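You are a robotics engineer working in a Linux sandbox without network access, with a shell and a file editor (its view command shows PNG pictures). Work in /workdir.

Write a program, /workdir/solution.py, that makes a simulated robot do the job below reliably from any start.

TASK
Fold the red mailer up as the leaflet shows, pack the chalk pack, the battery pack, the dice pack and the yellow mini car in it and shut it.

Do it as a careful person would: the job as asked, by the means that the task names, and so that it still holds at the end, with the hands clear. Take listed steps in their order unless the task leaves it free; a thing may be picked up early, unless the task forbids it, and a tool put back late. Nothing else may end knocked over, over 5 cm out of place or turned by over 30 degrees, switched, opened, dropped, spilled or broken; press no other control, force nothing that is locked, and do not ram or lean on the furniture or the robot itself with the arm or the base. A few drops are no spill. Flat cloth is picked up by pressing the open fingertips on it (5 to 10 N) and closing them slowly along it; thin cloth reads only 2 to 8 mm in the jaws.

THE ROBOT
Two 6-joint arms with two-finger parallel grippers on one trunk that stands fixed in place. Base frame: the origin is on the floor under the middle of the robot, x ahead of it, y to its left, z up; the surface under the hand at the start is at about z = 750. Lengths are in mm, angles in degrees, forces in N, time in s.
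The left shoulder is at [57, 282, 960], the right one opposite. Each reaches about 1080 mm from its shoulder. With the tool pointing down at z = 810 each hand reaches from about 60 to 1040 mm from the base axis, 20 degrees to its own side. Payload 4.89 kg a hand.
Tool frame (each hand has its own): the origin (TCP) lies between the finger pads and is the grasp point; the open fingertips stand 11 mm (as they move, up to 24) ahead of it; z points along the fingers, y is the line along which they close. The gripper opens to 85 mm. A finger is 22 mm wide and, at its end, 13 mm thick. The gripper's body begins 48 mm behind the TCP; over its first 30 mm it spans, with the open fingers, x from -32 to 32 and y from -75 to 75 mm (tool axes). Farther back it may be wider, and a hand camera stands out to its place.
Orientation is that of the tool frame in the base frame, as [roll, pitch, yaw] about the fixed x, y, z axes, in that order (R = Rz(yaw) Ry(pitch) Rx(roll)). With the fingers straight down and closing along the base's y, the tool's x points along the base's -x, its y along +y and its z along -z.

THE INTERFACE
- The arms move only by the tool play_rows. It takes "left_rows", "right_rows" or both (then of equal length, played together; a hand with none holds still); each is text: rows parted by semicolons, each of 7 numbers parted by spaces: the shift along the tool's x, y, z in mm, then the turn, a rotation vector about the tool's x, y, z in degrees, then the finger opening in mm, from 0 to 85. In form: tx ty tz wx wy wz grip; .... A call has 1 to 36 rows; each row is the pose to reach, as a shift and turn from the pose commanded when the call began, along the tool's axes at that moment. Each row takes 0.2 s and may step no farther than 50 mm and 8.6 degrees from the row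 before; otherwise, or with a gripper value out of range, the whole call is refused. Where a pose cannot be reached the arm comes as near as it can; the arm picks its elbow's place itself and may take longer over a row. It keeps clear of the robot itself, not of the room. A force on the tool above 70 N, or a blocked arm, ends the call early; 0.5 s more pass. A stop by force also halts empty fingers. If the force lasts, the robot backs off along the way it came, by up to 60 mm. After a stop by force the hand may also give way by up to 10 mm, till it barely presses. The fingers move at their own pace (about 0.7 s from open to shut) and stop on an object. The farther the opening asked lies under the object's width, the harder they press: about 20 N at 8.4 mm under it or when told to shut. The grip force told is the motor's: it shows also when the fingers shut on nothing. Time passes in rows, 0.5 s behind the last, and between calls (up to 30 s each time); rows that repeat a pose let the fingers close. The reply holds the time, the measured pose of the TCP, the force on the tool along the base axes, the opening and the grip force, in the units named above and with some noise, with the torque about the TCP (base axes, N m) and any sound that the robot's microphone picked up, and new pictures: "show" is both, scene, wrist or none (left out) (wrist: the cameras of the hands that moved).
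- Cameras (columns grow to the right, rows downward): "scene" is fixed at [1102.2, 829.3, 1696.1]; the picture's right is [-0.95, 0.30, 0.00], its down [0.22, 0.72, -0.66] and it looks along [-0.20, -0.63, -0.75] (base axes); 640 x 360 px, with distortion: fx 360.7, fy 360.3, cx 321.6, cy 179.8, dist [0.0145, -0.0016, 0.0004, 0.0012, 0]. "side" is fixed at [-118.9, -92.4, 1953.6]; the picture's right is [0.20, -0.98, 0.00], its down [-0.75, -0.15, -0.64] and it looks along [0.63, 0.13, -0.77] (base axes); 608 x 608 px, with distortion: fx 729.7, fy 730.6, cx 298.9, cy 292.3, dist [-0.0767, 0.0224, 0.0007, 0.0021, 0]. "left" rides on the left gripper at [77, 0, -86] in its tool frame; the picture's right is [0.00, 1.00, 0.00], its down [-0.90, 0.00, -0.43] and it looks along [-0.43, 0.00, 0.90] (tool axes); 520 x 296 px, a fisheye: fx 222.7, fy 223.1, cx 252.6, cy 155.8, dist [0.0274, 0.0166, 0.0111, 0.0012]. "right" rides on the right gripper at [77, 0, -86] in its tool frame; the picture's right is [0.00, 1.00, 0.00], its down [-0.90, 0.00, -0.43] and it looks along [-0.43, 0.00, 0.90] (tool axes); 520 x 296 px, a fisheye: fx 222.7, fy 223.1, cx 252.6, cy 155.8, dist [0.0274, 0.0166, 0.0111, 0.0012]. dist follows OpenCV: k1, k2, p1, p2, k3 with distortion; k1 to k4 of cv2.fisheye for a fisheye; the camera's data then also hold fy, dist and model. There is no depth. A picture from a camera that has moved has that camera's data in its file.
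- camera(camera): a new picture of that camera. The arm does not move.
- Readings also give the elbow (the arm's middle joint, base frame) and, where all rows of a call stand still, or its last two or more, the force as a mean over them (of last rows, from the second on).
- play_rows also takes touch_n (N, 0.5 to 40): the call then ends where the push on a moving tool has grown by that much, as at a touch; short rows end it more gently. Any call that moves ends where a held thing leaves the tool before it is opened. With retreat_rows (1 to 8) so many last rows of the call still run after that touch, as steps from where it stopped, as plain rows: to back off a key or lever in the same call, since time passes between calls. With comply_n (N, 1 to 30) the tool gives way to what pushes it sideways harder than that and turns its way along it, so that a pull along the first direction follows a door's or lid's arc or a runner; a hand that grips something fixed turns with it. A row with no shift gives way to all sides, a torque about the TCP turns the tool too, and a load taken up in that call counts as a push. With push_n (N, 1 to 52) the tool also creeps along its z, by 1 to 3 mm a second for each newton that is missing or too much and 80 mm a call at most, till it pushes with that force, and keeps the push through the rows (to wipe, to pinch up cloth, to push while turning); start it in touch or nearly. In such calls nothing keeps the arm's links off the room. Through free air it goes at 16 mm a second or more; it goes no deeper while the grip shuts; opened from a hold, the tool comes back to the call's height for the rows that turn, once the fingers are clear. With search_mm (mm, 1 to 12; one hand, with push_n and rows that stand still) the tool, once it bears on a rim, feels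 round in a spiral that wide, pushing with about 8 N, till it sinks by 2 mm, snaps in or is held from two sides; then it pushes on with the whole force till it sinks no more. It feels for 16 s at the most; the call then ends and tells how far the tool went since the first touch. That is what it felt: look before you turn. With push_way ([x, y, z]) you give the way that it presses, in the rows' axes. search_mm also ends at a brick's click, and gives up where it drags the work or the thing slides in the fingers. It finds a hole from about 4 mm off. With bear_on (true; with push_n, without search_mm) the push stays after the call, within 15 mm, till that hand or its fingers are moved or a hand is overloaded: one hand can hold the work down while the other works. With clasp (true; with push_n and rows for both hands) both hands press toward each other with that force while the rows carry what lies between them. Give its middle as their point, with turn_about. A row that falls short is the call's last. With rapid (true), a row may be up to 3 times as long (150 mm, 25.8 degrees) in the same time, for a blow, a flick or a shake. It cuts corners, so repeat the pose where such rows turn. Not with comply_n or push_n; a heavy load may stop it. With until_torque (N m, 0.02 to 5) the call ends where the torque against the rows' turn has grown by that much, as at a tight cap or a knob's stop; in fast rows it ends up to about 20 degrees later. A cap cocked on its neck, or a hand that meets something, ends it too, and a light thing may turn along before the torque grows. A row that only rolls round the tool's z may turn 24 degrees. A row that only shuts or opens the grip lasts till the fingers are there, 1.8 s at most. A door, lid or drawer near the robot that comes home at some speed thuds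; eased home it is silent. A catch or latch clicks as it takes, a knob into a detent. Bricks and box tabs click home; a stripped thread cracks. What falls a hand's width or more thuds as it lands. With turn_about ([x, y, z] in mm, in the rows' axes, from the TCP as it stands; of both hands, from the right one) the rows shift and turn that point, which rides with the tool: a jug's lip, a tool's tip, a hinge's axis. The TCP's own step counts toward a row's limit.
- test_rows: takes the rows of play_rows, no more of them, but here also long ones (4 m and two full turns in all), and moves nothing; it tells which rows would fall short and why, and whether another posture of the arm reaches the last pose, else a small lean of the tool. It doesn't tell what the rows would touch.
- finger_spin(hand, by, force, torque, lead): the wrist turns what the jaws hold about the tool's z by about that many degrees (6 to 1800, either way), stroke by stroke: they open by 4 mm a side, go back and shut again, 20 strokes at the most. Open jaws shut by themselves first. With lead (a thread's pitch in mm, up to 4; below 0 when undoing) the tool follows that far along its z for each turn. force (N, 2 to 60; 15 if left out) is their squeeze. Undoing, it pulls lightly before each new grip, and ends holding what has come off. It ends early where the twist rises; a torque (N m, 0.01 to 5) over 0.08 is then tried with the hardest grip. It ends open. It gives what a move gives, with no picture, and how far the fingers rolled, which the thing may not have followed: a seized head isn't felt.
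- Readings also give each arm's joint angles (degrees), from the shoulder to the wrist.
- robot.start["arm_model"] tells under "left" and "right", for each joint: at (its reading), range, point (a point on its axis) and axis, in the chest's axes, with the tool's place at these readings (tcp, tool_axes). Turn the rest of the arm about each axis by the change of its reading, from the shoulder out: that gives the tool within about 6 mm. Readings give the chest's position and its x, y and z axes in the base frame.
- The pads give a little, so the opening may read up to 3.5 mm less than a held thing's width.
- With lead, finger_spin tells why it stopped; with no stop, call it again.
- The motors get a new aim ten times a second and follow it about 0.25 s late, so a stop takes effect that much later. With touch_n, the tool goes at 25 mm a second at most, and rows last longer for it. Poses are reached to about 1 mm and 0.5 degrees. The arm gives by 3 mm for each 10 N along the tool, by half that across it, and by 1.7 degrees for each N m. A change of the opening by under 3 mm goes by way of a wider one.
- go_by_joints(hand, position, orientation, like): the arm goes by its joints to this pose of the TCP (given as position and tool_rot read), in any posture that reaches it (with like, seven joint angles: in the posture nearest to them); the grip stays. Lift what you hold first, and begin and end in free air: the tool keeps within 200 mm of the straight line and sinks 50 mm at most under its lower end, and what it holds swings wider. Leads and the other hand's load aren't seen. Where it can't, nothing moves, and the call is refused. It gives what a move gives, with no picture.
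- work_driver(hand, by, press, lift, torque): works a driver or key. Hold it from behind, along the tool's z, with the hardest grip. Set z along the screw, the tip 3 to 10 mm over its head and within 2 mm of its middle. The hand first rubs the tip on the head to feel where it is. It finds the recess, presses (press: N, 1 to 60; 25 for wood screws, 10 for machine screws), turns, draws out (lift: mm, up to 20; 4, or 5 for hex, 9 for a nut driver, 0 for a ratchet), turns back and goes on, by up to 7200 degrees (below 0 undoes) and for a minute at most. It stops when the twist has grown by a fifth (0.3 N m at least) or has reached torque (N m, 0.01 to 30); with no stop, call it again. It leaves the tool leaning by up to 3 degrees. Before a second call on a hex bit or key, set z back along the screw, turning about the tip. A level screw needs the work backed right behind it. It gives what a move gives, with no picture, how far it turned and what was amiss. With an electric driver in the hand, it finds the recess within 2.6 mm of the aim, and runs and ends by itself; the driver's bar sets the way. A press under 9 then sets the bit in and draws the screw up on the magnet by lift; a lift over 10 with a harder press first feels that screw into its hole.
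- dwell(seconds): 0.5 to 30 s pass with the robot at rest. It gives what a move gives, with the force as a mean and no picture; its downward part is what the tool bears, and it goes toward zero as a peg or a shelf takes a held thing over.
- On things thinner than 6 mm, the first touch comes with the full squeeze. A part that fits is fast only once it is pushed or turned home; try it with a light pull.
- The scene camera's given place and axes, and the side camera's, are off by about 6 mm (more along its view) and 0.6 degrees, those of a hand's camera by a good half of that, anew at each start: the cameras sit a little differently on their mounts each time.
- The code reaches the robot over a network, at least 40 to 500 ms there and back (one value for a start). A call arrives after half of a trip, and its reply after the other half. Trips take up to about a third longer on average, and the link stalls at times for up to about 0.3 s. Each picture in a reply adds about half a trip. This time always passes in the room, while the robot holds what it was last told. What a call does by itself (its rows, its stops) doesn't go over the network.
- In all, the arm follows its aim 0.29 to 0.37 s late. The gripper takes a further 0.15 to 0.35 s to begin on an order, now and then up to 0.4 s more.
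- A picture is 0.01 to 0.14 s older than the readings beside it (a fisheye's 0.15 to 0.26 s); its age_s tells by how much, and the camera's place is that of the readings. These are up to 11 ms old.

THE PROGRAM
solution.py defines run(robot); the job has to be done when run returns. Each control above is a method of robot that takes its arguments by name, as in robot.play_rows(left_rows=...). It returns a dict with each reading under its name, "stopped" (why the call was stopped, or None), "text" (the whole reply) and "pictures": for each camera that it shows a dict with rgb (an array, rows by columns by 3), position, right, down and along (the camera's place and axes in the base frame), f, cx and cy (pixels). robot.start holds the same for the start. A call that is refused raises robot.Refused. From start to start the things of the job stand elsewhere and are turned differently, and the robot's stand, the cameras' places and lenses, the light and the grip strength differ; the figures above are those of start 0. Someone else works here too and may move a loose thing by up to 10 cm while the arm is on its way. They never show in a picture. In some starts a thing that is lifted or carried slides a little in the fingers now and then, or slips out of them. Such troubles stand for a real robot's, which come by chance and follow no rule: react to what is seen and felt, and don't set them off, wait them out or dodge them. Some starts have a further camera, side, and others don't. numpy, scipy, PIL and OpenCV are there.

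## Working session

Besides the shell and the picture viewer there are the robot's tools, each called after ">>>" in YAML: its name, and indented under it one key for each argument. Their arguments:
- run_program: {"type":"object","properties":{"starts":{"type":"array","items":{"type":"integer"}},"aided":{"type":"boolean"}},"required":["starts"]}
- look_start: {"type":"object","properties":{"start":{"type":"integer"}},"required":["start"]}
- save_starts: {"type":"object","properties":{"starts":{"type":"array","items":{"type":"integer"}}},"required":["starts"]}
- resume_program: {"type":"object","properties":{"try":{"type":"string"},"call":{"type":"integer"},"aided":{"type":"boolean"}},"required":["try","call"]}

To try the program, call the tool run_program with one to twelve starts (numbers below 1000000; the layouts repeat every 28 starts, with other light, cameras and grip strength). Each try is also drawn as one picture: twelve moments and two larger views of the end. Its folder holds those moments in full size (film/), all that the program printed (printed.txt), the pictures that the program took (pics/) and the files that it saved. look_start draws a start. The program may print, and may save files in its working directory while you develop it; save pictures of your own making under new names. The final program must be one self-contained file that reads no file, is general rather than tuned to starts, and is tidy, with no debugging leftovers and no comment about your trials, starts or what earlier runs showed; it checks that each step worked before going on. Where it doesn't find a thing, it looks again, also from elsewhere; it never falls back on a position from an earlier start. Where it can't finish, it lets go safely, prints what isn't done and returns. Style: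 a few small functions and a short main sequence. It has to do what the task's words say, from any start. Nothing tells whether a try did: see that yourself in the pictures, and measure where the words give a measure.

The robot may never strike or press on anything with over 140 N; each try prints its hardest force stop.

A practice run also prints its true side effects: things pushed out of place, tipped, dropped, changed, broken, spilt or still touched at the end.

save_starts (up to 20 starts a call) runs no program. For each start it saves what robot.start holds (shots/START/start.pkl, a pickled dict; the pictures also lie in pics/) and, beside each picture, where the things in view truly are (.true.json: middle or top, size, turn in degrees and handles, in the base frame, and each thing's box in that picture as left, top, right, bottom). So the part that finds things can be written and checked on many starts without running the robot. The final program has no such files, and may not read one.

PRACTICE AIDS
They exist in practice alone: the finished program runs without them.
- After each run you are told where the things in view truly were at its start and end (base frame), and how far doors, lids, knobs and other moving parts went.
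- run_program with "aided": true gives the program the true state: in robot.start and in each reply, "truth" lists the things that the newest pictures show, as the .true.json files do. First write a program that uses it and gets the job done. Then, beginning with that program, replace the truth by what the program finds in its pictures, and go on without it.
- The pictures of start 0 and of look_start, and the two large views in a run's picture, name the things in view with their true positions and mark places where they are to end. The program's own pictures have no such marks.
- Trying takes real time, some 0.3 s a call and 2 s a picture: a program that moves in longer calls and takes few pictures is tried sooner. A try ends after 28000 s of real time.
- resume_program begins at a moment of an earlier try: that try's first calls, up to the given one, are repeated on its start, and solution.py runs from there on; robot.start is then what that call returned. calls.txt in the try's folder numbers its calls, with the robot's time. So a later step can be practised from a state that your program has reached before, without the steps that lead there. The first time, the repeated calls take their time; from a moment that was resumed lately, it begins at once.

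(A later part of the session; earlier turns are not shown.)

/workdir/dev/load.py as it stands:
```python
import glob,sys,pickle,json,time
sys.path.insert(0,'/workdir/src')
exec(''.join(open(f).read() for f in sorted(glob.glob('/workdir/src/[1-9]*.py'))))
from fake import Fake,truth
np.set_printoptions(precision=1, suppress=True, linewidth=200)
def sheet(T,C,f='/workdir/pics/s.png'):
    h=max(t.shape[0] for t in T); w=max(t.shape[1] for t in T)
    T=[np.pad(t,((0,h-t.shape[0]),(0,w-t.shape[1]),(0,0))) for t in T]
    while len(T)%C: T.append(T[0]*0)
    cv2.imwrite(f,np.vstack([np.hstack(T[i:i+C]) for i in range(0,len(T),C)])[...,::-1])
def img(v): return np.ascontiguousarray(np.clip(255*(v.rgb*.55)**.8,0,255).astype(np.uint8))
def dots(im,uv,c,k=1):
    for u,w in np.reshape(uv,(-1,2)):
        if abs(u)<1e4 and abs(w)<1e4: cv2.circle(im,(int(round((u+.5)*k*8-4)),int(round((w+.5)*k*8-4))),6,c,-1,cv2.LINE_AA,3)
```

```bash
cd /workdir; cat > T.sh <<'E'
#!/bin/bash
# T.sh RUN_START from to [width]
awk -v a=$2 -v b=$3 '$1>=a&&$1<=b' /workdir/runs/$1/trace.txt | grep -v shoot | cut -c1-${4:-200}
E
chmod +x T.sh; for s in 29 35; do head -12 runs/051_start$s/log.txt | cut -c1-150; done; ./T.sh 051_start29 33 56; grep -n "ROLL THE RIGHT" -A14 runs/051_start31/log.txt | cut -c1-170 | head -60
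```

```text
RAISE THE FRONT WALL way 32 left c27 t57
 attempt #7 c32 [ 664. 185. -135.] sh0.97 1s ERR [-0.1 -0.4 0.2] TRUE 
 nip #8 c40 [ 664. 185. -135.] sh0.90 1s ERR [-1. -0.4 0.2] TRUE 
  TROUBLE the left arm was stopped: stopped in row 2 (right hand): the force on the tool passed its limit at 70 N (the readings are from after the sto
 survey #9 c56 [ 665. 184. -135.] sh0.98 3s ERR [-0.9 0.9 0.7] TRUE 
RAISE THE FRONT WALL way 40 left c56 t115
 attempt #10 c62 [ 666. 183. -136.] sh0.98 1s ERR [-0.4 0.5 0.5] TRUE 
 nip #11 c71 [ 666. 184. -136.] sh0.90 1s ERR [-0.7 0.6 0.4] TRUE 
 scoop #12 c83 [ 670. 182. -137.] sh0.75 1s ERR [0.2 0.1 0.1] TRUE fw=14
 survey #13 c95 [ 669. 182. -137.] sh0.98 3s fw=48 ERR [0.4 0.7 0.1] TRUE fw=48
FOLD THE BACK WALL way 3 right c95 t181
 attempt #14 c100 [ 669. 181. -137.] sh0.98 1s ERR [0.1 0.5 0.1] TRUE 
RAISE THE FRONT WALL way 42 left c24 t44
 attempt #7 c29 [ 758. 291. -118.] sh0.98 1s ERR [ 0.3 -0.4 0.3] TRUE 
 nip #8 c37 [ 759. 291. -118.] sh0.93 1s ERR [ 0.5 -0.1 0.3] TRUE 
 nip #9 c50 [ 760. 291. -118.] sh0.92 1s ERR [-1.3 -0.3 -0. ] TRUE 
  TROUBLE the left arm was stopped: stopped in row 2 (right hand): the force on the tool passed its limit at 70 N (the readings are from after the sto
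 survey #10 c65 [ 763. 290. -119.] sh0.98 3s ERR [-0. -0. -0.1] TRUE 
RAISE THE FRONT WALL way 58 left c65 t117
 attempt #11 c71 [ 763. 290. -119.] sh0.98 1s ERR [-0.1 -0.1 -0.1] TRUE 
 nip #12 c79 [ 763. 290. -119.] sh0.94 1s ERR [ 0.2 0.2 -0.1] TRUE 
 nip #13 c90 [ 764. 290. -120.] sh0.93 1s ERR [-0.5 0.1 0.5] TRUE 
 nip #14 c101 [ 768. 289. -121.] sh0.93 1s ERR [ 0.3 -0.5 -0.1] TRUE 
 scoop #15 c112 [ 769. 289. -121.] sh0.78 1s ERR [-0.8 0.3 0.6] TRUE fw=13
33 80 attempt:1587 L [ 29.2 -140.2 323.7] F[-0.4 -0.2 0.8] g85.3 *R [40.9 9.3 11.1] F[-0.1 0. 1.1] g0.0 
34 82 attempt:1588 L [ 29.2 -140.2 323.7] F[0.4 0.1 0. ] g85.3 *R [40.9 9.5 11.3] F[ 0.6 -0.2 0.2] g0.0 
35 84 attempt:1589 L [ 30.3 -140.7 324.2] F[0.4 0.4 0.1] g85.3 *R [40.3 9.5 7.7] F[12.3 -3.7 41.4] g0.0 
36 89 nip:1269 *L [-40.1 -80.2 77.9] F[0.4 0.2 0.2] g85.3 R [40. 9.5 7.8] F[10.4 -3.5 41.4] g0.0 
41 93 nip:1272 *L [-39.4 -79.6 14.3] F[ 0.1 -0. -0.6] g85.3 R [40. 9.6 7.7] F[10.3 -4. 41.6] g0.0 
42 94 nip:1273 *L [-40.4 -80.5 6.8] F[ 0.1 0.6 -0.1] g85.3 R [40. 9.6 7.7] F[12. -3.6 41.2] g0.0 
43 96 nip:1274 *L [-40.3 -80.1 -0.2] F[ 2. -1.1 5.1] g85.8 R [39.9 9.5 7.8] F[ 9.3 -4.2 40.3] g0.0 
44 98 nip:1275 *L [-40.9 -72.3 -1.4] F[-0.5 -1.5 3.1] g86.9 R [40.1 9.8 7.7] F[ 7.2 -3. 39. ] g0.0 
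45 99 nip:1278 *L [-42.1 -70.3 -1.1] F[ 0.8 -0. 3.7] g86.9 R [39.2 11.2 8.4] F[1.8 1.1 3.8] g0.0 stopped in row 2 (right hand): the force on the tool passed its limit at 70 N (the readings are from af
46 103 back_out:508 *L [-41.5 -72. 167.2] F[ 0.4 0.3 -0.1] g85.0 R [38.8 11. 8.4] F[0.3 0.8 3.4] g0.0 
47 104 attempt:1595 L [-41.5 -72. 167.2] F[-0.9 -0.9 0.6] g85.0 *R [40.9 13.7 35. ] F[-0.1 0.2 0.3] g0.0 
48 105 attempt:1596 L [-41.5 -72. 167.1] F[-0.8 0. -1.1] g85.0 *R [ 41.2 11.7 144.4] F[ 0.4 -0.4 0.6] g0.0 
49 106 attempt:1596 L [-41.6 -72. 167.1] F[-0.6 0.1 0.5] g85.0 *R [ 40.6 9.2 141.4] F[-0.6 0.4 -0.2] g0.0 
50 110 go_to_first:1015 *L [ 39.5 -142.7 325.2] F[ 0.4 -0.7 -0.7] g85.0 R [ 40.5 9.4 141.1] F[ 0.2 -0.1 -0.4] g0.0 
51 113 go_to_first:1015 L [ 39.9 -142.7 325.3] F[ 0.1 -0.4 0.4] g85.0 *R [178.3 56.7 321.3] F[ 0.1 -0.4 0.7] g85.3 
52 114 go_to_first:1015 L [ 39.7 -142.9 325.4] F[-0.5 -0.8 0.5] g85.0 *R [174.7 53.6 325.6] F[-0.4 -0.5 0.3] g85.3 
48:ROLL THE RIGHT SIDE WALL way 1 right c327 t637
49- attempt #41 c332 [ 786. 230. -104.] sh0.87 0s ERR [0.1 0.1 0.4] TRUE 
50- nip #42 c340 [ 786. 230. -104.] sh0.79 1s ERR [-0.1 -0.1 0.2] TRUE 
51- scoop #43 c351 [ 786. 230. -104.] sh0.79 1s ERR [-1.5 -0.8 0.2] TRUE 
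52- roll_side #44 c359 [ 787. 230. -104.] sh0.86 2s row=47 riw=10 ERR [-0.9 -0.6 0.1] TRUE row=46 riw=8
53- roll_side #45 c364 [ 788. 230. -104.] sh0.80 1s ERR [-0.3 -0.5 0. ] TRUE 
54- survey #46 c382 [ 788. 230. -104.] sh0.83 2s row=52 rwt=86 riw=87 ERR [-0.5 -0.8 0.2] TRUE row=51 rwt=48 riw=65
55:ROLL THE RIGHT SIDE WALL way 3 right c382 t729
56- attempt #47 c387 [ 789. 230. -104.] sh0.83 0s ERR [-0.2 -0.5 0.3] TRUE rwt=48 riw=65
57- roll_side #48 c395 [ 789. 231. -104.] sh0.75 0s ERR [-0.5 -0.5 0.1] TRUE rwt=48 riw=65
58- survey #49 c413 [ 789. 231. -104.] sh0.88 3s row=53 rwt=31 riw=84 ERR [-0.5 -0.2 0. ] TRUE row=51 rwt=45 riw=65
59:ROLL THE RIGHT SIDE WALL way 5 right c413 t790
60- attempt #50 c418 [ 790. 231. -104.] sh0.85 0s ERR [-0.4 -0.4 0.1] TRUE rwt=45 riw=65
61- roll_side #51 c426 [ 789. 231. -104.] sh0.80 1s ERR [ 0.1 -1.1 0.2] TRUE rwt=45 riw=65
62- survey #52 c444 [ 790. 231. -104.] sh0.87 2s row=53 rwt=36 riw=81 ERR [ 0.8 -0.8 0.2] TRUE row=51 rwt=47 riw=64
63-MOVE c444 t851
64- slide #53 c450 [ 790. 232. -104.] sh0.86 0s ERR [ 1.2 -0.4 0.2] TRUE rwt=47 riw=64
65-  to [709.8  71.2  56.2]
66- survey #54 c464 [711. 72. 56.] sh0.77 2s row=52 rwt=73 riw=85 ERR [0.7 0.2 0.1] TRUE row=51 rwt=47 riw=64
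67:ROLL THE RIGHT SIDE WALL way 4 left c464 t908
68- attempt #55 c469 [711. 72. 56.] sh0.79 0s ERR [ 0.9 -0. 0.3] TRUE rwt=47 riw=64
69- roll_side #56 c479 [711. 73. 56.] sh0.58 0s ERR [0.1 0.5 0.2] TRUE rwt=47 riw=64
70- survey #57 c501 [712. 73. 56.] sh0.83 2s row=53 rwt=73 riw=85 ERR [0.3 1. 0.3] TRUE row=52 rwt=48 riw=64
71:ROLL THE RIGHT SIDE WALL way 2 left c501 t980
72- attempt #58 c506 [713. 73. 57.] sh0.80 1s ERR [0.7 0.6 0.5] TRUE rwt=48 riw=64
73- roll_side #59 c515 [713. 73. 56.] sh0.59 1s ERR [ 0.6 0.8 -0.6] TRUE rwt=48 riw=64
74-  TROUBLE the left arm was stopped: stopped in row 15 (left hand): the force on the tool passed its limit at 76 N (the readings are from after the stop); the commanded
75- survey #60 c528 [717. 76. 56.] sh0.84 2s row=49 rwt=60 riw=83 ERR [ 1.4 0.2 -0.5] TRUE row=57 rwt=49 riw=62
76:ROLL THE RIGHT SIDE WALL way 0 left c528 t1036
77- attempt #61 c533 [717. 76. 57.] sh0.81 1s ERR [ 1.2 -0.1 -0.4] TRUE row=57 rwt=49 riw=62
78- roll_side #62 c543 [717. 76. 57.] sh0.56 1s ERR [ 0.4 0.2 -0.2] TRUE row=57 rwt=49 riw=62
79- survey #63 c564 [718. 77. 57.] sh0.79 2s row=50 rwt=70 riw=85 ERR [ 0.3 0.6 -0.4] TRUE row=52 rwt=48 riw=62
80-MOVE c564 t1108
81- slide #64 c570 [718. 76. 57.] sh0.75 1s ERR [ 0.4 0.2 -0.3] TRUE rwt=48 riw=62
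82-  to [678.3 116.6  56.6]
83- survey #65 c582 [680. 117. 57.] sh0.86 3s row=53 rwt=72 riw=85 ERR [-0.3 1.8 -0.3] TRUE row=52 rwt=48 riw=62
84:ROLL THE RIGHT SIDE WALL way 2 left c582 t1152
85- attempt #66 c587 [680. 117. 57.] sh0.84 0s ERR [ 0.2 1.5 -0.1] TRUE rwt=48 riw=62
86- roll_side #67 c596 [680. 117. 57.] sh0.60 1s ERR [-0.9 1.1 -0.2] TRUE rwt=48 riw=62
87-  TROUBLE the left arm was stopped: stopped in row 15 (left hand): the force on the tool passed its limit at 74 N (the readings are from after the stop); the commanded
88- survey #68 c610 [682. 118. 57.] sh0.86 3s row=53 rwt=73 riw=85 ERR [-0.2 1.6 -0.1] TRUE row=67 rwt=53 riw=51 lwt=85
89:ROLL THE RIGHT SIDE WALL way 4 left c610 t1211
90- attempt #69 c616 [682. 117. 57.] sh0.86 1s ERR [0.3 1.3 0.1] TRUE row=67 rwt=53 riw=51 lwt=85
91- roll_side #70 c626 [683. 117. 57.] sh0.59 1s ERR [-0.6 0.9 -0.6] TRUE row=67 rwt=54 riw=51 lwt=85
92- survey #71 c647 [685. 118. 57.] sh0.83 3s row=53 rwt=73 riw=85 ERR [-0.1 1.5 0.3] TRUE row=51 rwt=54 riw=50 lwt=85
93:ROLL THE RIGHT SIDE WALL way 0 left c647 t1290
94- attempt #72 c652 [685. 117. 58.] sh0.83 1s ERR [0.4 1.2 0.5] TRUE rwt=54 riw=50 lwt=85
95- roll_side #73 c662 [686. 117. 58.] sh0.52 1s ERR [0.8 0.4 0.7] TRUE rwt=54 riw=50 lwt=85
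96- survey #74 c683 [687. 118. 58.] sh0.83 2s row=53 rwt=74 riw=85 ERR [ 0.7 1.2 -0.4] TRUE row=51 rwt=57 riw=47 lwt=85
97-MOVE c683 t1364
98- slide #75 c689 [687. 118. 58.] sh0.77 1s ERR [ 1. 1.1 -0.3] TRUE rwt=57 riw=47 lwt=85
99-  to [606.7  98.2  57.6]
100- survey #76 c701 [608. 98. 57.] sh0.85 2s row=52 rwt=71 riw=85 ERR [-0.3 1.3 0.4] TRUE row=51 rwt=57 riw=47 lwt=84
101-END cpu 162 mem 171
```

```bash
cd /workdir; ./T.sh 051_start31 364 378 170; echo; ./T.sh 051_start36 335 349 170; sed -n 22,47p runs/051_start31/log.txt | cut -c1-190; ls runs/051_start31/pics | wc -l; cat dev/rec2.py | head -40
```

```text
365 698 roll_side:1388 L [-56. -11.2 3.9] F[ 0.9 -6. 40.4] g0.1 *R [125.5 0.3 77.8] F[ 0.7 -0.1 0. ] g35.5 
366 702 roll_side:1389 L [-56. -11.1 3.9] F[-0.1 -4.3 39.4] g0.1 *R [88. -0.3 4.5] F[-0.8 1.1 1.1] g35.5 
367 706 roll_side:1394 L [-56.1 -10.9 3.9] F[ 1.4 -4.6 39. ] g0.1 *R [99.7 0.1 6.9] F[-0.1 -1.4 -2.9] g9.2 
368 708 roll_side:1395 L [-56.1 -10.9 3.9] F[ 0.8 -4.1 39.5] g0.1 *R [99.5 0.2 5.7] F[-0.1 0.2 0.3] g22.1 
369 709 roll_side:1396 L [-56.1 -10.8 3.9] F[ 0.1 -4.2 39.2] g0.1 *R [98.8 -0.5 76.5] F[0.1 0. 0.3] g22.1 
370 711 roll_side:1397 L [-56.1 -10.7 3.9] F[-0.1 -3.1 39.6] g0.1 *R [99. -0.3 76.4] F[-0.7 -0.1 -0.1] g0.1 
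371 712 roll_side:1398 L [-56.1 -10.7 3.9] F[-0.6 -3.7 39.2] g0.1 *R [99.5 -0.4 66.3] F[-0. -0.6 1. ] g0.1 
372 714 roll_side:1399 L [-56.1 -10.7 3.9] F[-1.3 -1.9 37.9] g0.1 *R [99.1 0.2 63. ] F[ 2.3 -1.5 23.8] g0.1 
373 715 roll_side:1400 L [-56.1 -10.7 3.9] F[-0.5 -2.6 39.2] g0.1 *R [99.2 0.8 74. ] F[-0.1 0.3 -0.5] g0.1 
374 716 roll_side:1401 L [-56.1 -10.7 3.9] F[ 0.5 -4.4 39.1] g0.1 *R [116.8 1.1 114.4] F[0.6 0.1 1. ] g0.1 
375 717 attempt:1595 *L [-56.2 -13.5 11.2] F[-0.1 -0.7 0.6] g0.1 R [116.3 1.8 113.1] F[-0.2 -0. -0.6] g0.1 
376 719 attempt:1596 *L [-55.9 -12.3 139.1] F[ 0.3 -0.2 0.2] g0.1 R [116.3 1.7 113.1] F[ 0.4 -0.6 0.4] g0.1 
377 723 go_to_first:1015 *L [ -32.4 -145.2 327.7] F[ 1.1 0.6 -0.9] g85.3 R [116.3 1.8 113. ] F[0.1 0.1 0.1] g0.1 
378 728 go_to_first:1015 L [ -32.4 -145.2 327.6] F[0.3 0.1 1. ] g85.3 *R [158. -49.6 326.2] F[-0.7 -0.2 0.5] g85.2 

336 788 roll_side:1388 *L [125.7 -0.6 80.5] F[0.3 0.7 0.2] g35.0 R [-58.3 -13.7 4.1] F[-2. 1.4 39. ] g0.4 
337 792 roll_side:1389 *L [86.5 -0.2 6.4] F[-1.1 -0.7 2.1] g35.6 R [-58.2 -13.8 4.1] F[-2. 1.2 39.8] g0.4 
338 797 roll_side:1394 *L [98.9 0.2 8.8] F[ 2.3 -2.1 -3.9] g9.2 R [-58.1 -13.8 4.1] F[-3. 2. 39.9] g0.4 
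339 798 roll_side:1395 *L [98.5 -0.4 7.6] F[-0.1 -0.5 -0.5] g22.4 R [-58.1 -13.8 4.1] F[-1.3 1.8 39.4] g0.4 
340 800 roll_side:1396 *L [98.9 -1.9 77.7] F[0.2 0.1 0. ] g22.4 R [-58.1 -13.8 4.1] F[-1.7 1.6 39.3] g0.4 
341 803 roll_side:1397 *L [98.7 -1.9 77.7] F[-0.2 0.8 -0.4] g0.0 R [-58. -13.9 4.1] F[-1.2 0.8 39.4] g0.4 
342 804 roll_side:1398 *L [99.4 0.1 66.1] F[-0.5 -0.4 0.4] g0.0 R [-58. -13.9 4.1] F[-2.5 1.5 38.4] g0.4 
343 807 roll_side:1399 *L [98.8 0.6 61.6] F[-3.9 6.6 24.4] g0.0 R [-57.9 -13.9 4.1] F[-0.1 -0.3 38.5] g0.4 heard: click, click
344 809 roll_side:1400 *L [97.7 2.5 74.8] F[-1. -0.5 1.1] g0.0 R [-58. -13.9 4.1] F[-2.2 1.5 39.5] g0.4 
345 810 roll_side:1401 *L [115.4 0.1 114.5] F[0.6 0.8 0.8] g0.0 R [-57.9 -14. 4.1] F[-1.4 0.3 39.8] g0.4 
346 811 attempt:1595 L [115.8 -0.6 114. ] F[ 0.3 -0.5 0. ] g0.0 *R [-61.5 -13.1 14.2] F[-1.1 -0.9 -0.3] g0.4 
347 813 attempt:1596 L [115.7 -0.6 114. ] F[-0. -0.2 0.3] g0.0 *R [-55.3 -11.8 136.8] F[ 0.5 -0.1 0.3] g0.4 
348 821 go_to_first:1015 *L [ 40.2 155.3 322.9] F[-0.1 0.4 -0.8] g67.1 R [-55.4 -11.8 136.9] F[ 0.3 -0.4 0.5] g0.4 
349 824 go_to_first:1015 *L [ 19.1 204. 326.8] F[ 0.1 0.2 -0.3] g83.1 R [-55.3 -11.7 136.9] F[ 0.4 -0.3 -0.2] g0.4 
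FOLD THE FRONT WALL way 1 right c156 t309
 attempt #22 c161 [803. 48. -15.] sh0.96 0s ERR [-0.2 -0. 0.4] TRUE 
 fold_front #23 c169 [803. 48. -15.] sh0.81 0s ERR [-1.2 1. 0.3] TRUE bw=86
 survey #24 c181 [803. 49. -14.] sh0.93 2s fw=94 rfe=-37 lfe=-41 ERR [-0.5 -0.2 -0.3] TRUE fw=94 bw=86 rfe=-38 lfe=-38
MOVE c181 t368
 slide #25 c188 [804. 49. -14.] sh0.88 0s ERR [-0.5 0.1 -0.1] TRUE bw=86
  to [ 783.5  228.8 -104.3]
 survey #26 c201 [ 783. 229. -104.] sh0.97 0s ERR [ 0.5 0. -0.1] TRUE bw=83
FOLD THE RIGHT EARS way 1 right c201 t417
 attempt #27 c206 [ 783. 229. -104.] sh0.93 1s ERR [0.5 0.2 0. ] TRUE bw=83
 fold_ears #28 c214 [ 783. 229. -104.] sh0.90 1s ERR [0.4 0.5 0.1] TRUE bw=83
 fold_ears #29 c223 [ 784. 230. -104.] sh0.90 0s ERR [-0.6 0.5 0.2] TRUE fw=86 bw=83 rfe=91
 survey #30 c236 [ 785. 230. -104.] sh0.90 2s rfe=88 rbe=84 fw=87 bw=86 ERR [-0.3 -0.3 0.3] TRUE fw=86 bw=87 rfe=91 rbe=85
FOLD THE LEFT EARS way 4 left c236 t484
 attempt #31 c241 [ 785. 230. -104.] sh0.89 0s ERR [-0.2 -0. 0.3] TRUE 
 fold_ears #32 c249 [ 784. 231. -104.] sh0.91 0s ERR [-0.5 0.7 0.2] TRUE 
 fold_ears #33 c258 [ 785. 231. -104.] sh0.87 0s ERR [-1. 0.1 0.1] TRUE lfe=88
 survey #34 c271 [ 785. 230. -104.] sh0.88 2s lfe=88 lbe=85 fw=84 bw=85 ERR [-0. 1.3 0.2] TRUE fw=83 bw=86 lfe=88 lbe=86
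ROLL THE LEFT SIDE WALL way 0 left c271 t548
 attempt #35 c276 [ 785. 230. -104.] sh0.90 1s ERR [-0.4 1.1 0.3] TRUE 
 nip #36 c285 [ 785. 230. -104.] sh0.85 0s ERR [-0.2 0.4 0.4] TRUE 
 scoop #37 c296 [ 785. 231. -104.] sh0.81 1s ERR [-0. 0.9 0.3] TRUE liw=8
 roll_side #38 c304 [ 785. 231. -104.] sh0.90 2s low=47 liw=11 ERR [-1. 1. 0.4] TRUE low=46 liw=9
 roll_side #39 c309 [ 786. 231. -103.] sh0.80 0s ERR [-0.5 0.9 0.6] TRUE 
   heard: click, click
 survey #40 c327 [ 786. 230. -104.] sh0.91 2s low=88 lwt=95 liw=88 ERR [0.1 0.5 0.4] TRUE low=90 lwt=87 liw=92
448
from load import *
import os
class Rec:
    def __init__(s,run):
        s.dir=f'/workdir/runs/{run}'; s.looks=pickle.load(open(s.dir+'/looks.pkl','rb')); s.start=int(run.split('start')[1])
        View.sights.clear(); s.rig=Rig(Fake(s.start if os.path.exists(f'/workdir/shots/{s.start}') else s.start%28))
        s.files={}
        for f in glob.glob(s.dir+'/pics/*.json'):
            if 'true' in f: continue
            j=json.load(open(f)); c=f[:-5].split('_')[-1]; s.files.setdefault(c,[]).append((int(os.path.basename(f).split('_')[0]),f[:-5]+'.png',j))
        for c in s.files: s.files[c].sort(key=lambda t:t[0])
        s.map={}; pos={c:1 for c in s.files}
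        for i,l in enumerate(s.looks):
            for c,p in zip(l['cameras'],l['pics']):
                k=pos[c]
                while k<len(s.files[c]) and not(np.allclose(s.files[c][k][2]['position'],p['position'],atol=.06) and abs(s.files[c][k][2].get('age_s',0)-p.get('age_s',0))<.006): k+=1
                if k<len(s.files[c]): s.map[i,c]=s.files[c][k][1]; pos[c]=k+1
    def views(s,i,cams=None,mounts=None):
        l=s.looks[i]; rig=s.rig
        for n,(p,R,g) in l['aims'].items(): rig.readings.update({n+'_position':p,n+'_tool_rot':Rotation.from_matrix(R).as_euler('xyz',True),n+'_opening':g})
        for k,m in (mounts or l['mounts']).items(): rig.mounts[k][:]=m
        rig.room=l['room'] and Room(*l['room']); rig.mailer=Mailer(l['place'],l['angles'])
        return [View(rig,c,dict(p,rgb=cv2.imread(s.map[i,c])[...,::-1])) for c,p in zip(l['cameras'],l['pics']) if not cams or c in cams]
    def true(s,i):
        T=s.looks[i]['truth']; t=T['red mailer']
        return Mailer([*t['centre'][:2],t['yaw']],{n:T['red mailer '+n]['now'] for n in CREASES if 'red mailer '+n in T})
def overlay(v,m,k=1.4,reach=4):
    im=img(v); im[v.card==0]=im[v.card==0]*.6+np.array([0,0,90]); im=cv2.resize(im,None,fx=k,fy=k,interpolation=cv2.INTER_CUBIC)
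    F=faces_toward(v,m)
    for n in PANELS: dots(im,v.project(F[n].apply(RIMS[n][0][::2])),(255,255,255),k)
    p,_,e,_,_=outline_errors(v,m,reach); dots(im,v.project(p[abs(e)<1.5]),(0,255,0),k); dots(im,v.project(p[abs(e)>=1.5]),(255,255,0),k); return im
def draw_room(v,room,k=1.4):
    im=cv2.resize(img(v),None,fx=k,fy=k,interpolation=cv2.INTER_CUBIC); line=np.arange(-900,900,20)[:,None]*X; F=on_table(*room.table)
    dots(im,v.project(F.apply(line)),(255,255,0),k); dots(im,v.project(F.apply(line+DEPTH*Y)),(0,255,255),k)
    a,b=rim_pairs(SHEET,(0,)); dots(im,v.project(leaflet_sheet(room.leaflet).apply(a)),(0,255,0),k)
    a,b=rim_pairs(BOARD,(0,)); dots(im,v.project(on_table(*room.board).apply(a+9*Z)),(255,0,255),k); return im
```

```bash
cd /workdir; ls; wc -l src/*.py
```

```text
T.sh
__pycache__
dev
geo.py
pics
runs
shots
solution.py
src
src_046
start0
summ.py
  164 src/10_geometry.py
   97 src/20_mailer.py
  121 src/30_arms.py
  162 src/40_robot.py
  399 src/50_seeing.py
  214 src/60_plan.py
   92 src/65_looking.py
  318 src/70_steps.py
  223 src/80_job.py
   47 src/aid.py
   78 src/dev.py
   24 src/fake.py
 1939 total
## context 6
finger-card friction == card-table (0.45): press-drag slips (60-80% with push_n 9; >=16N gives 70N spikes). Elbow real limit 157.5. Nip works over table edge (inner finger rests on base). dev/ed.py sub() helper.
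```

```bash
cd /workdir; cat src/10_geometry.py src/20_mailer.py
```

```text
"""Fold the red mailer, pack the four goods in it and shut it.

One hand pins the mailer to the table while the other works on a crease.  Before each step the mailer is
measured in the pictures and the step is rehearsed against a model of the arms and the room; where it
would not fit, the mailer is first slid to a better place.  Units are mm, degrees, N and s.
"""
import contextlib
import itertools
import re
from collections import namedtuple

import cv2
import numpy as np
from scipy import ndimage, sparse
from scipy.spatial import ConvexHull, cKDTree
from scipy.spatial.transform import Rotation

X, Y, Z = np.eye(3)
TABLE = 750.0
HANDS = ("left", "right")
CAMERAS = ("scene", *HANDS)
OTHER = {"left": "right", "right": "left"}
BOTH = (1, -1)


class Trouble(Exception):
    """A step did not go as it should."""


# ---------------------------------------------------------------- geometry

def sin(degrees):
    return np.sin(np.radians(degrees))


def cos(degrees):
    return np.cos(np.radians(degrees))


def atan(y, x):
    return np.degrees(np.arctan2(y, x))


def wrap(degrees):
    return (degrees + 180) % 360 - 180


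def vec(*parts):
    return np.array(parts, float)


def norm(v):
    return np.linalg.norm(v, axis=-1)


def unit(v):
    return v / norm(v)[..., None]


def dot(a, b):
    return (a * b).sum(-1)


def heading(degrees):
    return np.stack([cos(degrees), sin(degrees), 0 * degrees], -1)


def turn(axis, degrees):
    return Rotation.from_rotvec(np.multiply.outer(degrees, axis), degrees=True).as_matrix()


def axes(z, x):
    """Axes with this z and with x as near as may be to the given one."""
    z = unit(z)
    x = unit(x - z * (x @ z))
    return np.c_[x, np.cross(z, x), z]


class Pose:
    """A place and axes; for a tool also the finger opening."""

    def __init__(self, p, R, grip=0.0):
        self.p, self.R, self.grip = np.asarray(p, float), R, grip

    def __matmul__(self, other):
        return Pose(self.p + self.R @ other.p, self.R @ other.R, other.grip)

    def inverse(self):
        return Pose(-self.R.T @ self.p, self.R.T)

    def apply(self, points):
        return self.p + points @ self.R.T

    def shifted(self, by):
        return Pose(self.p + by, self.R, self.grip)

    def backed(self, distance):
        return self.shifted(-distance * self.R[:, 2])

    def opened(self, grip):
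        return Pose(self.p, self.R, grip)


WORLD = Pose((0, 0, 0), np.eye(3))


def on_table(x, y, yaw):
    return Pose((x, y, TABLE), turn(Z, yaw))


def placed(points, places):
    """The points of a thing that stands on the table, for each of the places (x, y, yaw)."""
    return at_height(places[:, :2], TABLE)[:, None] + points @ turn(Z, -places[:, 2])


def at_height(points, z):
    return np.c_[points, np.full(len(points), z)]


def rim_of(outline, spacing):
    """Points along the sides of a polygon, and the outward direction at each."""
    corners = at_height(np.array(outline, float), 0)
    ahead = np.roll(corners, -1, 0)
    sense = np.sign(np.cross(corners, ahead)[:, 2].sum())
    points, outward = [], []
    for a, b in zip(corners, ahead):
        count = int(norm(b - a) / spacing) + 1
        points += [a + (b - a) * (i + .5) / count for i in range(count)]
        outward += [sense * np.cross(unit(b - a), Z)] * count
    return np.array(points), np.array(outward)


def between(poses, step=45, swing=8):
    """The poses after the first, with as many put between them as these limits ask for."""
    rows = []
    for a, b in zip(poses, poses[1:]):
        spin = Rotation.from_matrix(a.R.T @ b.R).as_rotvec(degrees=True)
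        count = int(max(norm(b.p - a.p) / step, norm(spin) / swing)) + 1
        parts = np.arange(1, count + 1) / count
        rows += [Pose(a.p + t * (b.p - a.p), a.R @ R, a.grip + t * (b.grip - a.grip))
                 for t, R in zip(parts, turn(spin, parts))]
    return rows


def finger_length(grip):
    """How far the fingertips stand ahead of the TCP."""
    return np.sqrt(57 ** 2 - (grip / 2 - 6) ** 2) - 32.7


def leaning(toward, degrees, camera):
    """Tool axes with the fingers down, the wrist tipped toward one side and the camera on another."""
    return axes(-Z * cos(degrees) - toward * sin(degrees), camera)


def tips(point, R, grip=0.0):
    """The tool pose that has the middle between the fingertips at the point."""
    return Pose(point - R[:, 2] * finger_length(grip), R, grip)


def outer_tip(point, out, lean, camera, slant=0.0):
    """The open tool, leaning outward and slanted sideways, with the end of the outer finger's pad at the point."""
    across, sideways = out * cos(lean) - Z * sin(lean), turn(out, slant)
    return tips(point + Z * 11 * abs(sin(slant)) - sideways @ across * 42.5, sideways @ leaning(out, lean, camera), 85)


# ---------------------------------------------------------------- the mailer
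# Its frame lies on the table under the middle of the base, x to the right and y toward the lid.

CARD = 2.7
HALF_DEPTH, WALL, LID, WING_ROOT = 56.6, 58.5, 109.4, 91.8
SIDE = {1: "right", -1: "left"}
Panel = namedtuple("Panel", "parent hinge out outline")


def cut_blank():
    """The panels of the flat blank, each with the crease on which it hangs."""
    def mirrored(half):
        return half + [(-x, y) for x, y in reversed(half)]

    def strip(x0, y0, x1, y1):
        return [(x0, -y0), (x1, -y1), (x1, y1), (x0, y0)]

    panels = {
        "base": Panel(None, None, None, mirrored([(103.2, -56.6), (103.2, 56.6)])),
        "front wall": Panel("base", -56.6 * Y, -Y, mirrored([(100, -56.6), (100, -115), (11.5, -115), (6, -105)])),
        "back wall": Panel("base", 56.6 * Y, Y, mirrored([(100, 56.6), (100, 115.1)])),
        "lid": Panel("back wall", 115.1 * Y, Y, mirrored([(91.8, 115.1), (91.8, 224.5)])),
        "tuck flap": Panel("lid", 224.5 * Y, Y, mirrored([(87.2, 224.5), (86.2, 260), (80, 271), (67, 276.3)])),
    }
    ear = [(100, 58.5), (151.5, 60), (151.5, 97), (126, 111), (100, 112.6)]
    wing = [(91.8, 116), (109, 123.5), (124, 137.5), (141, 163), (141, 199.5), (91.8, 217.3)]
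    for s, side in SIDE.items():
        for name, parent, x, outline in (
                ("front ear", "front wall", 100, [(x, -y) for x, y in ear]),
                ("back ear", "back wall", 100, ear),
                ("lid wing", "lid", WING_ROOT, wing),
                ("outer wall", "base", 103.2, strip(103.2, 56.6, 162.3, 56.6)),
                ("wall top", f"{side} outer wall", 162.3, strip(162.3, 53, 169.1, 53)),
                ("inner wall", f"{side} wall top", 169.1, strip(169.1, 53, 225, 50.3))):
            panels[f"{side} {name}"] = Panel(parent, s * x * X, s * X, [(s * x, y) for x, y in outline])
    return panels


def carried_by(name):
    """The panels that move when this one is folded."""
    return [name] + [far for near, panel in PANELS.items() if panel.parent == name for far in carried_by(near)]


def insides(spacing):
    """Evenly spread points inside each panel."""
    lattice = np.array(list(itertools.product(np.arange(-216, 217, spacing), np.arange(-110, 277, spacing), [1.0])))
    return {name: lattice[(lattice @ bounds.T).max(1) < 0] for name, bounds in BOUNDS.items()}


PANELS = cut_blank()
CREASES = list(PANELS)[1:]
RIMS = {name: rim_of(panel.outline, 7) for name, panel in PANELS.items()}
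BOUNDS = {name: ConvexHull(panel.outline).equations for name, panel in PANELS.items()}
COARSE, FINE = insides(24), insides(8)
FACES = {name: np.vstack([COARSE[name], RIMS[name][0][::5], at_height(PANELS[name].outline, 1)]) for name in PANELS}


def folded(angles):
    """The pose of each panel in the mailer's frame, for these angles of the creases."""
    poses = {"base": WORLD}
    turns = turn(np.cross([PANELS[name].out for name in CREASES], Z) * [[angles[name]] for name in CREASES], 1.0)
    for name, R in zip(CREASES, turns):
        hinge = PANELS[name].hinge + Z * CARD / 2
        poses[name] = poses[PANELS[name].parent] @ Pose(hinge - R @ hinge, R)
    return poses


class Mailer:
    """Where the mailer lies (x, y, yaw) and how far each of its creases is folded."""

    def __init__(self, place=(0, 0, 0), angles=()):
        self.place = vec(*place)
        self.angles = {**dict.fromkeys(CREASES, 0.0), **dict(angles)}

    @property
    def frame(self):
        return on_table(*self.place)

    def bent(self, angles):
        return Mailer(self.place, {**self.angles, **angles})

    def points(self, which=FACES):
        """Points all over the card, in the mailer's frame."""
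        return np.vstack([pose.apply(which[name]) for name, pose in folded(self.angles).items()])

    @property
    def lid_lean(self):
        """How far the lid leans back from upright."""
        return 90 - self.angles["back wall"] - self.angles["lid"]

    def lid_axes(self, lean):
        """The middle of the lid's hinge, the way up the lid and the way out of its inner face, at this lean."""
        wall = self.angles["back wall"]
        hinge = vec(0, HALF_DEPTH + WALL * cos(wall), CARD / 2 + WALL * sin(wall))
        return hinge, vec(0, sin(lean), cos(lean)), vec(0, -cos(lean), sin(lean))
```

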